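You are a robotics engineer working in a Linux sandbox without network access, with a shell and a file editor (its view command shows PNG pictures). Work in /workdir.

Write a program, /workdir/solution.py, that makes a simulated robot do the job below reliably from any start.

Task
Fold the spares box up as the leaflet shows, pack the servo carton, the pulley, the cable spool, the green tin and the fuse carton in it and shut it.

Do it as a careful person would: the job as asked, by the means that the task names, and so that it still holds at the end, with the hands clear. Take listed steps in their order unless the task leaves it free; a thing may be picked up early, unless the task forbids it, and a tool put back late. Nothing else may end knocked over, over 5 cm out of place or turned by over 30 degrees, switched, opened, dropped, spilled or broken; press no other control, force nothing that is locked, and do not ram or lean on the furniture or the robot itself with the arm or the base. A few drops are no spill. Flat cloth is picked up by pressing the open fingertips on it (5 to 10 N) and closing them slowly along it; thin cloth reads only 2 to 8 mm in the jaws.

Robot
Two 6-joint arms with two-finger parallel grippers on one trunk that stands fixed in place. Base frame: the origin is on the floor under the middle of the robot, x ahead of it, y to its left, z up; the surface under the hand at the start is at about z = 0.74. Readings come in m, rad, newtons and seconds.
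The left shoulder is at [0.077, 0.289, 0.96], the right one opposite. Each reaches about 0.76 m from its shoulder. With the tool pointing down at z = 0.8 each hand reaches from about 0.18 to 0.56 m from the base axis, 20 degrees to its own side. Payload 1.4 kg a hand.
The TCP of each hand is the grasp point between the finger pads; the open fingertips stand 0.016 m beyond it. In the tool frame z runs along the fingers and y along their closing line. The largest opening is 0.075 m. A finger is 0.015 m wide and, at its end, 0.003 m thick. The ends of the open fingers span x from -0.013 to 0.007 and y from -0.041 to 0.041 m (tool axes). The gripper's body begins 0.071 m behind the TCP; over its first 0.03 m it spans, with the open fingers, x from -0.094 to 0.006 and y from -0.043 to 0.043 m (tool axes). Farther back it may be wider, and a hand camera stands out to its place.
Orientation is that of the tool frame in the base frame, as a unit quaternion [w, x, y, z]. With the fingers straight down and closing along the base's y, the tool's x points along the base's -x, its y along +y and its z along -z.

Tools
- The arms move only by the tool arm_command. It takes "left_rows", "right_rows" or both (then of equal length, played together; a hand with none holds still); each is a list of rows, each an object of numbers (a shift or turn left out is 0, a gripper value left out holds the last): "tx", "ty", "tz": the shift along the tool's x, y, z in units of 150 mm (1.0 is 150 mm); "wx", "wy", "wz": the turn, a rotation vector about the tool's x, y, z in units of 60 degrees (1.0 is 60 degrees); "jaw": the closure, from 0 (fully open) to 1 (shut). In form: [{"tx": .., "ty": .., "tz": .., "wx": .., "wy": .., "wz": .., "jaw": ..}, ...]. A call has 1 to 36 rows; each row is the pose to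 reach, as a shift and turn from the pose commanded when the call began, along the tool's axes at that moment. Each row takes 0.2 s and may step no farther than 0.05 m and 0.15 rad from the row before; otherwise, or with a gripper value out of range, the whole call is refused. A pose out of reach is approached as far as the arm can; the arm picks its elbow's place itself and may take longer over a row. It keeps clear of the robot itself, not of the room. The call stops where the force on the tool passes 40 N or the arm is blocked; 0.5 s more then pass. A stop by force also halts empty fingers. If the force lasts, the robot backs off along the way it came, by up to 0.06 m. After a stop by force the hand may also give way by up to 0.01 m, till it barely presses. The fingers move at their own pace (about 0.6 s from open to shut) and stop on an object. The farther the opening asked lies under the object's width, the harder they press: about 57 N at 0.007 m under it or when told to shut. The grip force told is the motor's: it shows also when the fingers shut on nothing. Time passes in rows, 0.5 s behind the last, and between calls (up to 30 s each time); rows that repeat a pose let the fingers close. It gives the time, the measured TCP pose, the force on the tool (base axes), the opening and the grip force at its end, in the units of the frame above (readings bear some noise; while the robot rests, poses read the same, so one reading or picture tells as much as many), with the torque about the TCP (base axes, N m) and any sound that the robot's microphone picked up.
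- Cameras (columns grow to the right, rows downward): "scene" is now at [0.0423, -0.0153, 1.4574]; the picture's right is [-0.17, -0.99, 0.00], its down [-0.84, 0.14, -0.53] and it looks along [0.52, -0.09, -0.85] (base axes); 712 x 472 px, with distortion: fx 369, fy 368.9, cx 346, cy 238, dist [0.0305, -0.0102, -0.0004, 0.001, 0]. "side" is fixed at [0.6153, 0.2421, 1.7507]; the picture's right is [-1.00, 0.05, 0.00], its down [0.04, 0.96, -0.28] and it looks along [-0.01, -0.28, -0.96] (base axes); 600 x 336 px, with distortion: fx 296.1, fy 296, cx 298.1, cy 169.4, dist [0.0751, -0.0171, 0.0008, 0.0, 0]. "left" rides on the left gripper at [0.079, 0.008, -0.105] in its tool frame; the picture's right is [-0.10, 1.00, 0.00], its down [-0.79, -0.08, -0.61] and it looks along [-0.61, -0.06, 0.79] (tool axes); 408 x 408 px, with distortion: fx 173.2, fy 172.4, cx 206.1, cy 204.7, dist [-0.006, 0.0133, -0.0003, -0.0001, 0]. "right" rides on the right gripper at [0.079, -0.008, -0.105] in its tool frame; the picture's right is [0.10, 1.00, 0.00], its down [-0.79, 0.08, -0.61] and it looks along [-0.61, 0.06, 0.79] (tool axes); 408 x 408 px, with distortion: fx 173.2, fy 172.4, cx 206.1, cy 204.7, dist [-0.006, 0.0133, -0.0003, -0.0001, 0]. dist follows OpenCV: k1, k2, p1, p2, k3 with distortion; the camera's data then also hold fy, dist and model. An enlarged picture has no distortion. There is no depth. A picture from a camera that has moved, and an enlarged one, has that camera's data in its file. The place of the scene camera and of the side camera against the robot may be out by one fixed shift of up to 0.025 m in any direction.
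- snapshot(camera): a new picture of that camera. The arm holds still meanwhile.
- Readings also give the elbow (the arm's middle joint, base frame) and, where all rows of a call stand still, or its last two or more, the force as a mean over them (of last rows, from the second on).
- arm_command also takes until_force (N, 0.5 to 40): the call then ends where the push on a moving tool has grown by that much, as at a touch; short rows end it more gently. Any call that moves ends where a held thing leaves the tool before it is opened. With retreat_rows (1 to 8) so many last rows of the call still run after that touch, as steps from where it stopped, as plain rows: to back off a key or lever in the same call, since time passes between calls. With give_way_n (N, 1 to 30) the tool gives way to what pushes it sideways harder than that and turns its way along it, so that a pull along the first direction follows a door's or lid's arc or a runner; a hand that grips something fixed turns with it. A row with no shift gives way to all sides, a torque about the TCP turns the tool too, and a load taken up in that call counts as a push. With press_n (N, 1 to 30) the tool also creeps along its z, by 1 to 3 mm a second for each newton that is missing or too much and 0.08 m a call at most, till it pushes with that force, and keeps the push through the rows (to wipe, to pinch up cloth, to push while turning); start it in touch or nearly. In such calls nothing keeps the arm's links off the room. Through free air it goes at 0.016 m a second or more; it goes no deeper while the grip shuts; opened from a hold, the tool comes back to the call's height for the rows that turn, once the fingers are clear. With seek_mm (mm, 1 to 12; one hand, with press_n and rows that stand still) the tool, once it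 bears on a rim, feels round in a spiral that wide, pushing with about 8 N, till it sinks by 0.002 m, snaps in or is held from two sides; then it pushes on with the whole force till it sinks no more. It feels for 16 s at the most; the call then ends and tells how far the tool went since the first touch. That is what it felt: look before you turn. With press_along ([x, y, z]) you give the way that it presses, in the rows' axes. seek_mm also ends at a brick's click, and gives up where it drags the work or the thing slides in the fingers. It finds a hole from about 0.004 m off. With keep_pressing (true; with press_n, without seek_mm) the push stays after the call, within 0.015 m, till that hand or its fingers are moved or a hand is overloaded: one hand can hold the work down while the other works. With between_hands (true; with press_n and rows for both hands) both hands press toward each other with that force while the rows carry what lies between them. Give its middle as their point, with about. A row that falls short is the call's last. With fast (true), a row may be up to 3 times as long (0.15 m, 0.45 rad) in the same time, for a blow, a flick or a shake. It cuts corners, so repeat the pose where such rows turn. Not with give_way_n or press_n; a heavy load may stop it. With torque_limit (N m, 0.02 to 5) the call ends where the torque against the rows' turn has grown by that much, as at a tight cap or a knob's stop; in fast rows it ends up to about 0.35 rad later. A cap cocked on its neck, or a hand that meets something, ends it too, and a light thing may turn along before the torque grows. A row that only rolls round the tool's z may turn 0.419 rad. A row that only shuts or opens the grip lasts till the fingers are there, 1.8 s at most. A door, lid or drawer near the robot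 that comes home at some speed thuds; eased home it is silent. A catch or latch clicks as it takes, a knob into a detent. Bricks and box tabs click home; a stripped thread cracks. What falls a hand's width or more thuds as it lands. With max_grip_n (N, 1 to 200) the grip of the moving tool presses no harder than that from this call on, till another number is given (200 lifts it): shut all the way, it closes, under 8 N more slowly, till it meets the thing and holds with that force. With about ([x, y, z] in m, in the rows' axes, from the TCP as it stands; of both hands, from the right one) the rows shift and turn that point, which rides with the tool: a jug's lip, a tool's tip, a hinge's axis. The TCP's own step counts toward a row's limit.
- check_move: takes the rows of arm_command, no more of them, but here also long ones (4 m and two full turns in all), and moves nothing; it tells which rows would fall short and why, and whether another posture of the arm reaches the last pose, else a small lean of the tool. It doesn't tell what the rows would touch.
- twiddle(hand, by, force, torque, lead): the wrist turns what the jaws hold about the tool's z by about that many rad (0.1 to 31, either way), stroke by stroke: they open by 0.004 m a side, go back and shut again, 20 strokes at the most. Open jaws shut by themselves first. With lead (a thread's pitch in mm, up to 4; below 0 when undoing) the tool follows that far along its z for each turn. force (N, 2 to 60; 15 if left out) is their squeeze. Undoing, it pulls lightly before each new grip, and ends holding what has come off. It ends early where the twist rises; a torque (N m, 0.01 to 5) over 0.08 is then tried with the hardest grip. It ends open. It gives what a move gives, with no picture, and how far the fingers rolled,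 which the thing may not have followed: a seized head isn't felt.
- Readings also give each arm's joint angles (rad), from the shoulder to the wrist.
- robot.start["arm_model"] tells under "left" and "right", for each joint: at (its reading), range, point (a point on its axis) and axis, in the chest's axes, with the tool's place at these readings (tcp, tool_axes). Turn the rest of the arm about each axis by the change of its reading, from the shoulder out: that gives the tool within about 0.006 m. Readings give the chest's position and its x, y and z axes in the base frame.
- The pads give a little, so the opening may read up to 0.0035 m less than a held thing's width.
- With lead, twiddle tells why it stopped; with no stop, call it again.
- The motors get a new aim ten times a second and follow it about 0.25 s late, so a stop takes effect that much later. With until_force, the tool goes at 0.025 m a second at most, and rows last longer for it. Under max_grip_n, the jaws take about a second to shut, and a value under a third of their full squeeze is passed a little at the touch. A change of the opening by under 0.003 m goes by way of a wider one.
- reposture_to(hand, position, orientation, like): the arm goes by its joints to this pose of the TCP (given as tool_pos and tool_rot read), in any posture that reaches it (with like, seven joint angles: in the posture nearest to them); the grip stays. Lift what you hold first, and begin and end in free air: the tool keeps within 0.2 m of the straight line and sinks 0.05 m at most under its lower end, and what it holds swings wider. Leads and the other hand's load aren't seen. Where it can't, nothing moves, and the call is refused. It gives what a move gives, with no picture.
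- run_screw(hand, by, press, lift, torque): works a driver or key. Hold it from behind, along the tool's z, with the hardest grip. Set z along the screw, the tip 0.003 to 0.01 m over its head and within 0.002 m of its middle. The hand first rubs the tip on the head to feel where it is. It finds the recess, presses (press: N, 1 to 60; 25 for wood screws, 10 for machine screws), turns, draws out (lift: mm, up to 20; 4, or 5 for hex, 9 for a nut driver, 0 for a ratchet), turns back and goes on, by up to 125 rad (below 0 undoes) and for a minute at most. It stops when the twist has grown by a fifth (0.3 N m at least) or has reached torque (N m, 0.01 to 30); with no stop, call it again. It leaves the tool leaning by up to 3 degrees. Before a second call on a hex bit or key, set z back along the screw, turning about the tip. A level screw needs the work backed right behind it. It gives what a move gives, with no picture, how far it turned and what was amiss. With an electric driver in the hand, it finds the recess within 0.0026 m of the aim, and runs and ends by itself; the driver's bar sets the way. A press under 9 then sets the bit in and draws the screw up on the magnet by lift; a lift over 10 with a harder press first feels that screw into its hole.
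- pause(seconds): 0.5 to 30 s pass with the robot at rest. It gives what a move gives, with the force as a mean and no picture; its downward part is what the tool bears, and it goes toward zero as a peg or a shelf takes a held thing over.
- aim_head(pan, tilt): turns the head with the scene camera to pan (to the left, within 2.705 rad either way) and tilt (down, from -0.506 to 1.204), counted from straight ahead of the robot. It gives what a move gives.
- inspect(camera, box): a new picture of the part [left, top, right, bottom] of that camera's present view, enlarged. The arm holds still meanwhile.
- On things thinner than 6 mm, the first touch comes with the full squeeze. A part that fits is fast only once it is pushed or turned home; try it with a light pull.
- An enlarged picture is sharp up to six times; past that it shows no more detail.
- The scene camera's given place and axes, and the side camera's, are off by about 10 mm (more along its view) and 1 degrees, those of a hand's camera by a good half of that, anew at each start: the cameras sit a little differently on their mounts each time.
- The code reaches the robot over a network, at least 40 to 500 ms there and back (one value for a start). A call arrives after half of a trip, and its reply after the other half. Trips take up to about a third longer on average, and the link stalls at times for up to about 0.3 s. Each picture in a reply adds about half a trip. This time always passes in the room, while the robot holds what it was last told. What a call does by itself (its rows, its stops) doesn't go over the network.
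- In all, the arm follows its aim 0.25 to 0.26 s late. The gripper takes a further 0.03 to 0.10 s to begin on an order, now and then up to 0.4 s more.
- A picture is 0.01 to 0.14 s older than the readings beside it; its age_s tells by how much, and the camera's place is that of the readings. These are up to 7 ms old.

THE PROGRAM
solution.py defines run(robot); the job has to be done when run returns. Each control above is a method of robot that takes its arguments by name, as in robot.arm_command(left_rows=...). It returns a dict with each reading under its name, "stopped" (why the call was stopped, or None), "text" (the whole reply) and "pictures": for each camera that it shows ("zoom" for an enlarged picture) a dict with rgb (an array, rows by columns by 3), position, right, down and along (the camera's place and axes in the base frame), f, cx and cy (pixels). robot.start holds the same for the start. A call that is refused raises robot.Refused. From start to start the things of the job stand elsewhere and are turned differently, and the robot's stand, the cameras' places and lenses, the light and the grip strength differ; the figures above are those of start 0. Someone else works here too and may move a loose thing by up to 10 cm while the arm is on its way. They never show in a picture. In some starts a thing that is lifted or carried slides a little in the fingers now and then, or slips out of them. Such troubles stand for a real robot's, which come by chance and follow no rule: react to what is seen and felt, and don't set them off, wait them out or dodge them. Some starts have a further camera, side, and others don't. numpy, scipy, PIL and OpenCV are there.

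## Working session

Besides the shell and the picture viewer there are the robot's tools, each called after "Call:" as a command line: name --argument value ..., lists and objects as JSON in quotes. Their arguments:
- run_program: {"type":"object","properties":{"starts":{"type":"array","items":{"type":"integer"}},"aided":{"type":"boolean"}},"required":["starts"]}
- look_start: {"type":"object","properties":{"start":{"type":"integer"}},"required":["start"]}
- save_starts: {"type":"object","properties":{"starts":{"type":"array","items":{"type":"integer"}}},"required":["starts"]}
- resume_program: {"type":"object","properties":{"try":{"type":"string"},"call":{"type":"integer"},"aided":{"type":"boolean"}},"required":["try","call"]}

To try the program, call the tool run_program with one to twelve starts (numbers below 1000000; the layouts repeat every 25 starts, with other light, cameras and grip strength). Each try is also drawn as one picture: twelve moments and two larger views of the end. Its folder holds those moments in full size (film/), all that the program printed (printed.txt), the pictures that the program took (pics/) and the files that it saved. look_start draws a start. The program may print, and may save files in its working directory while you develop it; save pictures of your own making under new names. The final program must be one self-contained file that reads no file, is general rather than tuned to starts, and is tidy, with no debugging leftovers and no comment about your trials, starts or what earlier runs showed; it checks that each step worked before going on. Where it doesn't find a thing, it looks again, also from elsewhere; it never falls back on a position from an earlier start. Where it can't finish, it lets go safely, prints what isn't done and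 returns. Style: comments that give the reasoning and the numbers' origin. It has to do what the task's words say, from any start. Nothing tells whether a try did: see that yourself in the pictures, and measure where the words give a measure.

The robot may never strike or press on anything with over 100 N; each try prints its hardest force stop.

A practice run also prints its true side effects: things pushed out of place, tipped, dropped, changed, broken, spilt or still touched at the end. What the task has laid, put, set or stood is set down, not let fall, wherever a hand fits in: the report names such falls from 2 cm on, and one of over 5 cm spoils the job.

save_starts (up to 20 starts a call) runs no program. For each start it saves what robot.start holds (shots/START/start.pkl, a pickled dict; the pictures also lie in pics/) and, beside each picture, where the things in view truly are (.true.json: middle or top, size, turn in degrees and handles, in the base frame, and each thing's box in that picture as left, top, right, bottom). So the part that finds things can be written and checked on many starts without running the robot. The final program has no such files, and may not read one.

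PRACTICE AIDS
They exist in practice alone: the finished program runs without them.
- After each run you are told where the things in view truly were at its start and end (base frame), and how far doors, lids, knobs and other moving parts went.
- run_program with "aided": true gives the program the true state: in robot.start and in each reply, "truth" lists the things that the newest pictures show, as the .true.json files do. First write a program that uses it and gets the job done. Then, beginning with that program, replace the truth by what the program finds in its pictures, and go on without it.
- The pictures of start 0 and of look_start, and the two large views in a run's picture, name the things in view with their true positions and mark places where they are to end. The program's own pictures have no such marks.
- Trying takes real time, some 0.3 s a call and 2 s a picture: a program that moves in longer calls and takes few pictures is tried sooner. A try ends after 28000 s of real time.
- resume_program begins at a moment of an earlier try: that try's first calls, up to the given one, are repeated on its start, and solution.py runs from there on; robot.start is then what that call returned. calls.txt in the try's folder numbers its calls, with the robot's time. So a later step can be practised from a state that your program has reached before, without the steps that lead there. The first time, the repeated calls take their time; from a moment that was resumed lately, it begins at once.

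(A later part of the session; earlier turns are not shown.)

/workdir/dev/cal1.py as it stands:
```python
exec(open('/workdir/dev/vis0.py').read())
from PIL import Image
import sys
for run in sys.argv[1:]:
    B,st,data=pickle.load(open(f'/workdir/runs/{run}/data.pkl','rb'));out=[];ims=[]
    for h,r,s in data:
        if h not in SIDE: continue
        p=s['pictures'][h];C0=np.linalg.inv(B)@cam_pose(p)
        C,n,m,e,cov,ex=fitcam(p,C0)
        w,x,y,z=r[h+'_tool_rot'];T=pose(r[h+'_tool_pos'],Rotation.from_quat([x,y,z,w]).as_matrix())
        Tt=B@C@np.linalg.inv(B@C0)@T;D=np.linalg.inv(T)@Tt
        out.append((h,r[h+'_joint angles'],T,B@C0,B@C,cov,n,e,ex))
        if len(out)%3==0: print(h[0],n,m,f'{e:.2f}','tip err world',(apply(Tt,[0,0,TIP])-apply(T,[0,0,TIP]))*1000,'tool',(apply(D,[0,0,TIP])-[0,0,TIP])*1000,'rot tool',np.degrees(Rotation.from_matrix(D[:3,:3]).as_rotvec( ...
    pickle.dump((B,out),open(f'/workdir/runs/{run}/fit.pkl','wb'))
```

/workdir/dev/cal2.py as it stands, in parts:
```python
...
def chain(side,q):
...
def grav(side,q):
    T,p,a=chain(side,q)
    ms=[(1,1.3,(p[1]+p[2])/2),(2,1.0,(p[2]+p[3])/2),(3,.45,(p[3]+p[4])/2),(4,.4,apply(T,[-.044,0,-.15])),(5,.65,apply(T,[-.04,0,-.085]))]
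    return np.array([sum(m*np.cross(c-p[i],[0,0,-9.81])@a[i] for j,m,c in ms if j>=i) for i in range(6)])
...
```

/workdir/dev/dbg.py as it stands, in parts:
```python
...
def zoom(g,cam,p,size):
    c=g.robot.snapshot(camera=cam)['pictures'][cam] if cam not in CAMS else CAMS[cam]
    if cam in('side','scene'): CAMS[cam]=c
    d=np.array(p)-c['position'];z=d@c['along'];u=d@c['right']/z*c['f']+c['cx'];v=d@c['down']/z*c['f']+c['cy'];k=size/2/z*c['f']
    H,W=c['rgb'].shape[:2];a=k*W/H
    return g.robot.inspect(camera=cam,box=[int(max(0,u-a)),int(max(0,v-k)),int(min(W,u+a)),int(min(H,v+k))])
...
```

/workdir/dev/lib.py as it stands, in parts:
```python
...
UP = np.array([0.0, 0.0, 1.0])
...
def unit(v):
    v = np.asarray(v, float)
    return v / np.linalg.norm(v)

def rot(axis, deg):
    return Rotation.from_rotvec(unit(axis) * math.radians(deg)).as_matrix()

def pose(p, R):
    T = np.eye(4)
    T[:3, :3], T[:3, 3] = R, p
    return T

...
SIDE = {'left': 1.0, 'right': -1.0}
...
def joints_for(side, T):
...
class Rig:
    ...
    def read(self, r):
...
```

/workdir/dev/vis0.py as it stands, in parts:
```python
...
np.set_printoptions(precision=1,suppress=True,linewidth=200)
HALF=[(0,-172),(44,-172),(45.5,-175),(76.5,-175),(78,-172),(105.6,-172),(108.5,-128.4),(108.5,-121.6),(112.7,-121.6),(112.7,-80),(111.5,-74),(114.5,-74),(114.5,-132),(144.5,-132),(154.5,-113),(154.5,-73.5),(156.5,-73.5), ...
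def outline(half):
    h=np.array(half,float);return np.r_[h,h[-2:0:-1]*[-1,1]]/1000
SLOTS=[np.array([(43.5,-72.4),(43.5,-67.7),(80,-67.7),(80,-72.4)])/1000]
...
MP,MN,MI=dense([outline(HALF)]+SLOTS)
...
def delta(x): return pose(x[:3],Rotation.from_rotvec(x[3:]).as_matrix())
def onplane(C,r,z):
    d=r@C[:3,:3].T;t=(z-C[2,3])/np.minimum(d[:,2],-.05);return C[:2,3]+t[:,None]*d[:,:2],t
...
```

```bash
cd /workdir; cat > dev/cal3.py <<'E'
exec(open('/workdir/dev/vis0.py').read())
O=np.concatenate([outline(HALF)]+SLOTS)*1000
acc={}
for run in ('008_start17','008_start7'):
    B,out=pickle.load(open(f'/workdir/runs/{run}/fit.pkl','rb'))
    for o in out:
        uv,i,e,r,z,mpp=o[8]
        if o[6]<500 or o[7]>.2: continue
        for a,b,c,zz in zip(i,e,mpp,z):
            if c<.003: acc.setdefault(MI[a],[]).append((a,b*1000,zz))
for k in sorted(acc):
    a=np.array(acc[k]);idx=np.nonzero(MI==k)[0];s=(a[:,0]-idx[0])/len(idx)
    if len(a)>60: print(k,O[k],len(a),' '.join('%.2f'%np.median(a[m,1]) if m.sum()>8 else '-' for m in (s<.33,(s>=.33)&(s<.66),s>=.66)),'| near/far',*['%.2f'%np.median(a[m,1]) if m.sum()>8 else '-' for m in (a[:,2]<.002,a[:,2]>.002)])
E
python3 dev/cal3.py
```

```text
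0 [   0. -172.] 77 -0.04 - - | near/far - -0.04
5 [ 105.6 -172. ] 911 0.52 0.21 0.07 | near/far 0.21 0.13
6 [ 108.5 -128.4] 104 0.02 0.08 - | near/far - 0.04
11 [114.5 -74. ] 190 - - 0.11 | near/far 0.10 0.11
12 [ 114.5 -132. ] 716 0.05 0.11 0.09 | near/far 0.24 0.08
13 [ 144.5 -132. ] 770 -0.12 -0.11 -0.22 | near/far - -0.14
14 [ 154.5 -113. ] 2035 0.12 0.17 0.07 | near/far - 0.13
16 [156.5 -73.5] 8092 0.01 -0.00 -0.11 | near/far - -0.03
18 [154.5  73.5] 1587 -0.04 -0.04 -0.10 | near/far - -0.06
19 [154.5 106. ] 1010 -0.19 -0.13 -0.23 | near/far -0.19 -0.17
20 [144.5 126. ] 1241 -0.12 -0.02 0.05 | near/far 0.04 -0.04
24 [111.5 122. ] 61 0.46 1.06 - | near/far 1.10 0.74
25 [107.5 122. ] 74 0.38 0.27 0.41 | near/far - 0.32
26 [107.5 127.5] 74 -0.26 -0.49 -0.66 | near/far -0.54 -0.49
27 [114. 129.] 243 -0.26 -0.04 0.11 | near/far -0.05 0.02
28 [122. 135.] 585 0.14 0.19 0.16 | near/far 0.17 0.16
29 [130. 144.] 625 -0.01 0.00 -0.04 | near/far 0.02 -0.02
30 [137. 155.] 648 -0.06 -0.07 -0.20 | near/far -0.11 -0.10
31 [143.5 168. ] 2732 0.15 0.05 0.01 | near/far 0.17 0.08
32 [143.5 244.5] 1154 -1.10 -0.97 -1.13 | near/far - -1.07
33 [107.5 258.5] 72 -0.01 -0.54 - | near/far - -0.13
35 [101.5 265. ] 1171 0.03 0.06 -0.05 | near/far - 0.01
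36 [ 90. 300.] 2680 0.21 0.20 0.16 | near/far - 0.18
37 [  0. 300.] 2837 0.12 0.16 0.23 | near/far - 0.16
38 [-90. 300.] 1102 0.07 0.17 0.14 | near/far - 0.14
41 [-107.5  258.5] 1225 -1.21 -1.16 -1.23 | near/far - -1.20
42 [-143.5  244.5] 2756 -0.01 0.07 0.14 | near/far 0.27 0.07
43 [-143.5  168. ] 795 -0.22 -0.12 -0.12 | near/far -0.12 -0.15
44 [-137.  155.] 707 -0.03 -0.01 -0.06 | near/far -0.04 -0.03
45 [-130.  144.] 719 0.06 0.12 0.05 | near/far 0.06 0.10
46 [-122.  135.] 401 0.08 0.04 -0.13 | near/far 0.03 0.06
47 [-114.  129.] 147 -0.36 -0.40 -0.37 | near/far -0.41 -0.33
48 [-107.5  127.5] 103 0.47 0.65 1.20 | near/far 1.41 0.53
49 [-107.5  122. ] 92 1.08 0.70 0.36 | near/far 0.92 0.52
50 [-111.5  122. ] 101 -0.08 0.09 0.06 | near/far - 0.03
52 [-114.7   74. ] 143 -0.02 0.04 0.06 | near/far 0.03 -
53 [-114.7  126. ] 1789 0.02 -0.00 -0.05 | near/far -0.11 -0.00
54 [-144.5  126. ] 1349 -0.16 -0.07 -0.12 | near/far - -0.10
55 [-154.5  106. ] 1795 -0.05 0.01 -0.03 | near/far -0.02 -0.03
57 [-156.5   73.5] 8184 -0.10 0.01 -0.02 | near/far -0.06 -0.04
59 [-154.5  -73.5] 1483 0.14 0.19 0.11 | near/far 0.12 0.16
60 [-154.5 -113. ] 684 -0.24 -0.04 -0.01 | near/far -0.18 -0.06
61 [-144.5 -132. ] 766 0.20 0.20 0.14 | near/far 0.27 0.15
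62 [-114.5 -132. ] 252 0.05 - - | near/far 0.05 0.05
66 [-112.7 -121.6] 85 0.76 1.42 - | near/far 1.48 1.01
67 [-108.5 -121.6] 105 - 0.17 0.10 | near/far 0.15 0.12
68 [-108.5 -128.4] 1047 0.16 0.12 0.07 | near/far 0.10 0.15
69 [-105.6 -172. ] 522 -0.01 -0.02 0.01 | near/far - -0.01
71 [ -76.5 -175. ] 687 -0.11 -0.06 -0.04 | near/far - -0.07
73 [ -44. -172.] 1024 -0.04 -0.04 -0.05 | near/far - -0.04
75 [ 43.5 -67.7] 701 0.25 0.21 0.25 | near/far 0.28 0.20
77 [ 80.  -72.4] 608 0.37 0.29 0.36 | near/far 0.40 0.21
79 [-80.  -67.7] 534 0.21 0.18 0.18 | near/far 0.23 0.16
81 [-43.5 -72.4] 547 0.26 0.25 0.27 | near/far 0.32 0.25
```

```bash
cd /workdir; sed -i 's/(143.5,244.5),(107.5,258.5)/(143.5,243.3),(107.5,257.3)/' dev/vis0.py; python3 dev/cal1.py 008_start17 008_start7 >/dev/null; cat > dev/cal4.py <<'E'
exec(open('/workdir/dev/cal2.py').read().split('import sys')[0])
import sys
res={}
for run in sys.argv[1:]:
    B,out=pickle.load(open(f'/workdir/runs/{run}/fit.pkl','rb'))
    for h in SIDE:
        D=[o for o in out if o[0]==h and o[6]>400 and o[7]<.16]
        Q=[joints_for(h,o[2]) for o in D];G=[grav(h,q) for q in Q]
        M=np.linalg.inv(D[0][2])@D[0][3]
        x=np.zeros(36)
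        for mode in ('off','off+f','off+f+flex','off+f+flex+lash','off+f+flex+lash+gain'):
            pr=np.r_[[.05]*6,[.01]*3,[.015]*3,.0005,.0005,.004,[.02 if 'flex' in mode else 1e-6]*6,[.01 if 'lash' in mode else 1e-6]*6,[.02 if 'gain' in mode else 1e-6]*6,[.02 if '+f' in mode else 1e-6]*3]
            def model(x,k):
                dq=x[:6]+x[15:21]*G[k]+x[21:27]*np.tanh(G[k]/.05)+x[27:33]*(Q[k]-[0,.6,1.5,.9,1.57,0])
                return pose([x[12],x[13],0],rot(UP,np.degrees(x[14])))@np.linalg.inv(B)@chain(h,Q[k]+dq)[0]@M@delta(x[6:12])
            def f(x):
                o=[]
                for k,d in enumerate(D):
                    uv,i,e,r,z,mpp=[a[::4] for a in d[8]];r=r*[1+x[33],1+x[33],1]+[x[34],x[35],0]
                    o.append(((onplane(model(x,k),r,z)[0]-MP[i])*MN[i]).sum(1)/mpp)
                return o
            for it in range(12):
                e=np.concatenate(f(x));J=np.array([(np.concatenate(f(x+1e-6*np.eye(36)[j]))-e)/1e-6 for j in range(36)]).T
                sc=max(.3,2*np.median(np.abs(e)));w=1/(1+(e/sc)**2)/sc**2/10
                x=x-np.linalg.solve(J.T@(w[:,None]*J)+np.diag(1/pr**2),J.T@(w*e)+x/pr**2)
                if it>3 and mode!='off': break
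            print(run,h,mode,'med px %.3f p90 %.2f'%(np.median(np.abs(e)),np.percentile(np.abs(e),90)),'off',np.degrees(x[:6]),'cam',x[6:9]*1000,np.degrees(x[9:12]),'f',x[33:]*100)
            if 'flex' in mode:print('    flex',np.degrees(x[15:21]),'lash',np.degrees(x[21:27]),'gain',x[27:33]*100)
            res[run,h,mode]=(x.copy(),M)
pickle.dump(res,open('/workdir/dev/cal4.pkl','wb'))
print(np.array(G).std(0),np.array(G).mean(0))
E
time python3 dev/cal4.py 008_start17 008_start7
```

```text
008_start17 left off med px 0.444 p90 1.40 off [ 0.09  0.27  0.9  -1.86 -1.15 -2.09] cam [  4.93  -2.19 -12.42] [-0.33 -0.04  0.1 ] f [-0.  0.  0.]
008_start17 left off+f med px 0.442 p90 1.35 off [ 0.07  0.33  0.83 -1.84 -1.15 -2.11] cam [  3.61  -2.27 -13.45] [-0.31 -0.07  0.1 ] f [-0.45  0.57  0.12]
008_start17 left off+f+flex med px 0.400 p90 1.05 off [-0.08 -0.91  1.17 -1.74 -1.31 -2.02] cam [  4.11  -2.56 -11.4 ] [-0.12 -0.07  0.08] f [-0.53  0.58  0.18]
    flex [ 0.    0.08 -0.    0.56  0.38  0.2 ] lash [ 0. -0.  0. -0.  0.  0.] gain [-0.  0. -0.  0. -0.  0.]
008_start17 left off+f+flex+lash med px 0.348 p90 1.05 off [-0.08 -0.87  1.22 -1.76 -1.28 -2.01] cam [  4.22  -2.5  -11.7 ] [-0.14 -0.07  0.08] f [-0.56  0.49  0.19]
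    flex [ 0.    0.08 -0.02  0.65 -0.13  0.05] lash [ 0.   -0.03  0.05 -0.04  0.14  0.23] gain [-0.  0. -0.  0. -0.  0.]
008_start17 left off+f+flex+lash+gain med px 0.328 p90 1.04 off [ 0.06 -0.33  1.69 -1.96 -1.27 -1.97] cam [  4.4   -2.28 -12.69] [-0.26 -0.07  0.07] f [-0.76  0.41  0.03]
    flex [ 0.    0.01 -0.1   0.99 -0.5   0.03] lash [ 0.   -0.01  0.07 -0.04  0.17  0.14] gain [-0.39  0.43 -0.13  0.63 -0.15  0.1 ]
008_start17 right off med px 0.570 p90 1.41 off [-2.5   0.73  0.75  1.95 -1.59  3.54] cam [-6.1   3.71 -7.64] [ 0.1  -0.3   0.29] f [ 0.  0. -0.]
008_start17 right off+f med px 0.585 p90 1.36 off [-2.49  0.57  0.88  1.94 -1.55  3.59] cam [-6.63  4.58 -7.58] [-0.11 -0.37  0.26] f [ 0.05  0.52 -0.95]
008_start17 right off+f+flex med px 0.481 p90 1.23 off [-2.24  0.79 -1.8   2.39 -1.24  3.9 ] cam [-7.43  5.05 -6.64] [ 0.1  -0.25  0.4 ] f [ 0.27  0.72 -0.6 ]
    flex [ 0.    0.01  0.42  0.25 -0.34 -0.01] lash [ 0.  0. -0.  0. -0. -0.] gain [-0. -0.  0. -0.  0.  0.]
008_start17 right off+f+flex+lash med px 0.481 p90 1.21 off [-2.24  0.82 -1.95  2.45 -1.24  3.96] cam [-7.52  4.9  -6.47] [ 0.1  -0.24  0.42] f [ 0.36  0.7  -0.55]
    flex [ 0.    0.    0.45  0.15 -0.27  0.  ] lash [ 0.    0.03 -0.08  0.04 -0.01  0.01] gain [-0. -0.  0. -0.  0.  0.]
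008_start17 right off+f+flex+lash+gain med px 0.472 p90 1.18 off [-2.07 -0.38 -1.93  2.75 -1.27  3.79] cam [-7.43  4.72 -6.53] [ 0.1  -0.25  0.39] f [ 0.28  0.69 -0.5 ]
    flex [0.   0.16 0.37 0.14 0.31 0.01] lash [ 0.   -0.02 -0.08  0.02  0.    0.05] gain [-0.37 -1.57  0.1  -0.22  0.38  0.17]
008_start7 left off med px 0.739 p90 2.39 off [ 0.65  0.37  0.81 -3.01 -0.76  3.83] cam [-5.44  4.61 -7.83] [-0.44  0.94  0.4 ] f [0. 0. 0.]
008_start7 left off+f med px 0.731 p90 2.38 off [ 0.66  0.43  0.8  -3.03 -0.74  3.81] cam [-5.51  4.62 -6.88] [-0.33  0.89  0.37] f [0.48 0.18 0.29]
008_start7 left off+f+flex med px 0.605 p90 1.84 off [ 0.68 -3.46  1.21 -3.95 -0.56  3.86] cam [-2.7   1.73 -0.7 ] [-0.22  0.51  0.01] f [ 0.53 -0.12 -0.01]
    flex [0.   0.17 0.36 0.07 2.44 0.1 ] lash [ 0. -0.  0.  0.  0.  0.] gain [ 0.  0. -0.  0. -0.  0.]
008_start7 left off+f+flex+lash med px 0.568 p90 1.81 off [ 0.69 -3.6   1.04 -4.18 -0.5   3.8 ] cam [-2.21  1.52 -0.28] [-0.22  0.4  -0.08] f [ 0.62 -0.05  0.06]
    flex [ 0.    0.18  0.45 -0.1   1.92  0.07] lash [ 0.   -0.14  0.04  0.01  0.09  0.35] gain [ 0.  0. -0.  0. -0.  0.]
008_start7 left off+f+flex+lash+gain med px 0.426 p90 1.35 off [-0.08 -0.54  1.89 -4.64 -0.26  3.9 ] cam [-1.42  0.28  2.72] [ 0.09  0.34 -0.15] f [ 1.2  -0.26  0.72]
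    flex [ 0.   -0.22  0.46 -0.21  0.91  0.06] lash [ 0.   -0.02  0.08 -0.03  0.05  0.28] gain [ 1.7   2.15 -2.27 -1.85 -0.93 -0.09]
008_start7 right off med px 0.881 p90 2.59 off [-0.72  0.37  0.35  0.65  0.9  -0.38] cam [  1.06   1.29 -10.77] [-0.53 -0.58 -0.51] f [ 0.  0. -0.]
008_start7 right off+f med px 0.895 p90 2.57 off [-0.65  0.32  0.54  0.45  0.97 -0.33] cam [ 1.43  2.59 -7.86] [-0.39 -0.59 -0.52] f [ 1.55 -0.06 -0.23]
008_start7 right off+f+flex med px 0.560 p90 1.89 off [-0.39  0.68 -0.74  2.22  1.28  0.18] cam [-0.84 -2.85 -5.36] [-0.57 -0.55 -0.38] f [0.86 0.87 0.07]
    flex [ 0.   -0.03 -0.05  0.99 -0.23 -0.07] lash [ 0.  0. -0.  0. -0. -0.] gain [-0. -0. -0. -0. -0.  0.]
008_start7 right off+f+flex+lash med px 0.544 p90 1.85 off [-0.39  0.71 -0.96  2.21  1.33  0.19] cam [-0.36 -2.81 -5.12] [-0.49 -0.5  -0.36] f [0.99 0.71 0.23]
    flex [ 0.   -0.04  0.01  0.73  0.19 -0.04] lash [ 0.    0.03 -0.04  0.1  -0.08 -0.2 ] gain [-0. -0. -0. -0. -0.  0.]
008_start7 right off+f+flex+lash+gain med px 0.417 p90 1.38 off [ 0.26  1.06 -1.65  1.78  1.46  0.05] cam [-0.21 -0.87 -9.54] [-0.58 -0.36 -0.26] f [-0.03  0.42  0.39]
    flex [ 0.   -0.05  0.24 -0.14 -0.13 -0.09] lash [ 0.    0.04 -0.07  0.12  0.03 -0.43] gain [-2.81 -1.21 -1.08 -1.5   0.33  0.29]
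[0.   1.68 0.31 0.3  0.11 0.  ] [ 0.    8.1   4.66  0.02  0.03 -0.  ]
real	0m40.271s
user	0m53.981s
sys	0m0.084s
```

```bash
cd /workdir; cat > dev/cal5.py <<'E'
exec(open('/workdir/dev/cal2.py').read().split('import sys')[0])
import sys
groups=dict(off=[.05]*6,cam=[.01]*3+[.015]*3,box=[.0005,.0005,.004],flex=[.02]*6,lash=[.01]*6,dirl=[.01]*6,gain=[.02]*6,base=[.003,.003,.003,.01,.01],link=[.003]*4,sin=[.01]*12,f=[.01]*3)
sl={};k=0
for n,v in groups.items(): sl[n]=slice(k,k+len(v));k+=len(v)
N=k
for run in sys.argv[1:]:
    B,out=pickle.load(open(f'/workdir/runs/{run}/fit.pkl','rb'))
    for h in SIDE:
        A=[o for o in out if o[0]==h];QA=[joints_for(h,o[2]) for o in A]
        idx=[k for k,o in enumerate(A) if o[6]>400 and o[7]<.16 and k>0 and k!=13]
        D=[A[k] for k in idx];Q=[QA[k] for k in idx];S=[np.sign(QA[k]-QA[k-1]) for k in idx];G=[grav(h,q) for q in Q]
        M=np.linalg.inv(D[0][2])@D[0][3]
        def model(x,k):
            g=lambda n:x[sl[n]];u=Q[k]-[0,.6,1.5,.9,1.57,0]
            dq=g('off')+g('flex')*G[k]+g('lash')*np.tanh(G[k]/.05)+g('dirl')*S[k]+g('gain')*u+g('sin')[:6]*np.sin(2*u)+g('sin')[6:]*(np.cos(2*u)-1)
            T,p,a=chain(h,Q[k]+dq);l=g('link');T[:3,3]+=l[0]*unit(p[2]-p[1])+l[1]*unit(p[3]-p[2])+l[2]*unit(p[4]-p[3])+l[3]*a[1]
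            b=g('box');S0=pose(p[0],np.eye(3))
            return pose([b[0],b[1],0],rot(UP,np.degrees(b[2])))@np.linalg.inv(B)@S0@delta(np.r_[g('base'),0])@np.linalg.inv(S0)@T@M@delta(g('cam'))
        def f(x):
            o=[];ff=x[sl['f']]
            for k,d in enumerate(D):
                uv,i,e,r,z,mpp=[a[::6] for a in d[8]];r=r*[1+ff[0],1+ff[0],1]+[ff[1],ff[2],0]
                o.append(((onplane(model(x,k),r,z)[0]-MP[i])*MN[i]).sum(1)/mpp)
            return np.concatenate(o)
        def jac(x):
            e=f(x);return e,np.array([(f(x+1e-6*np.eye(N)[j])-e)/1e-6 for j in range(N)]).T
        def solve(e0,J,x0,use):
            pr=np.concatenate([np.array(v)*(1 if n in use else 1e-5) for n,v in groups.items()]);x=x0.copy()
            for it in range(15):
                e=e0+J@(x-x0);sc=max(.3,2*np.median(np.abs(e)));w=1/(1+(e/sc)**2)/sc**2/10
                x=x-np.linalg.solve(J.T@(w[:,None]*J)+np.diag(1/pr**2),J.T@(w*e)+x/pr**2)
            return x,e0+J@(x-x0)
        x=np.zeros(N);base=['off','cam','box']
        for it in range(3): e0,J=jac(x);x0=x;x,e=solve(e0,J,x0,base)
        print(run,h,len(D))
        for ex in ([],['flex'],['flex','dirl'],['flex','base'],['flex','link'],['flex','sin'],['flex','gain'],['flex','dirl','base'],['flex','dirl','sin'],list(groups)):
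            x,e=solve(e0,J,x0,base+ex);print('   ',ex[:3],'%.2f %.2f'%(np.median(np.abs(e)),np.percentile(np.abs(e),90)),*([f"{n}{x[sl[n]]*(1000 if n in('link','cam') else 57.3)}" for n in ('cam','flex','dirl')] if 'dirl' in ex and len(ex)!=3 else []))
E
time python3 dev/cal5.py 008_start17 008_start7
```

```text
008_start17 left 22
    [] 0.47 1.42
    ['flex'] 0.39 1.15
    ['flex', 'dirl'] 0.25 0.82 cam[ 5.02 -3.73 -7.99 -0.87 -1.8   0.74] flex[ 0.    0.11  0.01  0.7   0.52 -0.01] dirl[-0.07 -0.05 -0.02  0.01 -0.09 -0.01]
    ['flex', 'base'] 0.33 1.10
    ['flex', 'link'] 0.37 1.07
    ['flex', 'sin'] 0.33 1.03
    ['flex', 'gain'] 0.36 1.14
    ['flex', 'dirl', 'base'] 0.24 0.73
    ['flex', 'dirl', 'sin'] 0.24 0.71
    ['off', 'cam', 'box'] 0.18 0.62 cam[ 4.2  -3.98 -8.88 -0.93 -1.33  1.36] flex[ 0.    0.02  0.07  0.31 -0.57  0.03] dirl[-0.09 -0.04 -0.01  0.01 -0.1   0.01]
008_start17 right 20
    [] 0.56 1.50
    ['flex'] 0.50 1.31
    ['flex', 'dirl'] 0.41 1.27 cam[-7.78  4.64 -8.06  3.02 -2.2   8.6 ] flex[ 0.    0.01  0.22  0.41 -0.82  0.04] dirl[ 0.    0.01 -0.03 -0.07 -0.03 -0.1 ]
    ['flex', 'base'] 0.37 0.87
    ['flex', 'link'] 0.50 1.24
    ['flex', 'sin'] 0.47 1.15
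    ['flex', 'gain'] 0.50 1.22
    ['flex', 'dirl', 'base'] 0.33 0.90
    ['flex', 'dirl', 'sin'] 0.38 1.14
    ['off', 'cam', 'box'] 0.28 0.78 cam[-7.11  3.59 -3.65  5.18 -5.2   6.67] flex[ 0.    0.13  0.34 -0.04  0.54  0.02] dirl[-0.02 -0.02 -0.01 -0.03 -0.06 -0.08]
008_start7 left 22
    [] 0.73 2.35
    ['flex'] 0.57 1.62
    ['flex', 'dirl'] 0.52 1.65 cam[-3.12  0.87 -2.86 -8.1   8.07 -0.53] flex[ 0.    0.16  0.46 -0.36  1.86  0.15] dirl[ 0.03 -0.01 -0.07 -0.05 -0.07  0.04]
    ['flex', 'base'] 0.31 0.90
    ['flex', 'link'] 0.45 1.35
    ['flex', 'sin'] 0.38 1.22
    ['flex', 'gain'] 0.45 1.36
    ['flex', 'dirl', 'base'] 0.26 0.74
    ['flex', 'dirl', 'sin'] 0.34 1.10
    ['off', 'cam', 'box'] 0.18 0.62 cam[-0.65  1.05 -3.91 -6.93  3.29 -5.03] flex[ 0.    0.09  0.21  0.09 -0.15 -0.06] dirl[-0.03 -0.01 -0.04 -0.01 -0.1  -0.07]
008_start7 right 23
    [] 0.94 2.94
    ['flex'] 0.63 1.93
    ['flex', 'dirl'] 0.46 1.78 cam[  1.77  -3.79  -5.61 -13.04 -10.47  -8.5 ] flex[ 0.   -0.04  0.07  0.83 -1.36 -0.03] dirl[-0.15  0.05 -0.   -0.03 -0.24 -0.01]
    ['flex', 'base'] 0.26 0.78
    ['flex', 'link'] 0.55 1.89
    ['flex', 'sin'] 0.37 1.27
    ['flex', 'gain'] 0.47 1.50
    ['flex', 'dirl', 'base'] 0.24 0.79
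    ['flex', 'dirl', 'sin'] 0.34 1.15
    ['off', 'cam', 'box'] 0.16 0.57 cam[ -0.31  -3.08  -8.4  -17.21  -5.7   -4.36] flex[ 0.    0.02  0.06  0.03  0.01 -0.03] dirl[ 0.01 -0.02  0.01 -0.01 -0.03  0.02]
real	0m13.620s
user	0m16.179s
sys	0m0.133s
```

```bash
cd /workdir
python3 - <<'E'
from PIL import Image
import glob
fs=sorted(glob.glob('/workdir/runs/008_start*/pics/*zoom.png'));print(fs)
M=Image.new('RGB',(1632,816))
for i,f in enumerate(fs): M.paste(Image.open(f),((i%4)*408,(i//4)*408))
M.save('/workdir/dev/a.png')
E
```

```text
['/workdir/runs/008_start17/pics/015_zoom.png', '/workdir/runs/008_start17/pics/062_zoom.png', '/workdir/runs/008_start17/pics/108_zoom.png', '/workdir/runs/008_start17/pics/155_zoom.png', '/workdir/runs/008_start7/pics/015_zoom.png', '/workdir/runs/008_start7/pics/061_zoom.png', '/workdir/runs/008_start7/pics/108_zoom.png', '/workdir/runs/008_start7/pics/155_zoom.png']
```

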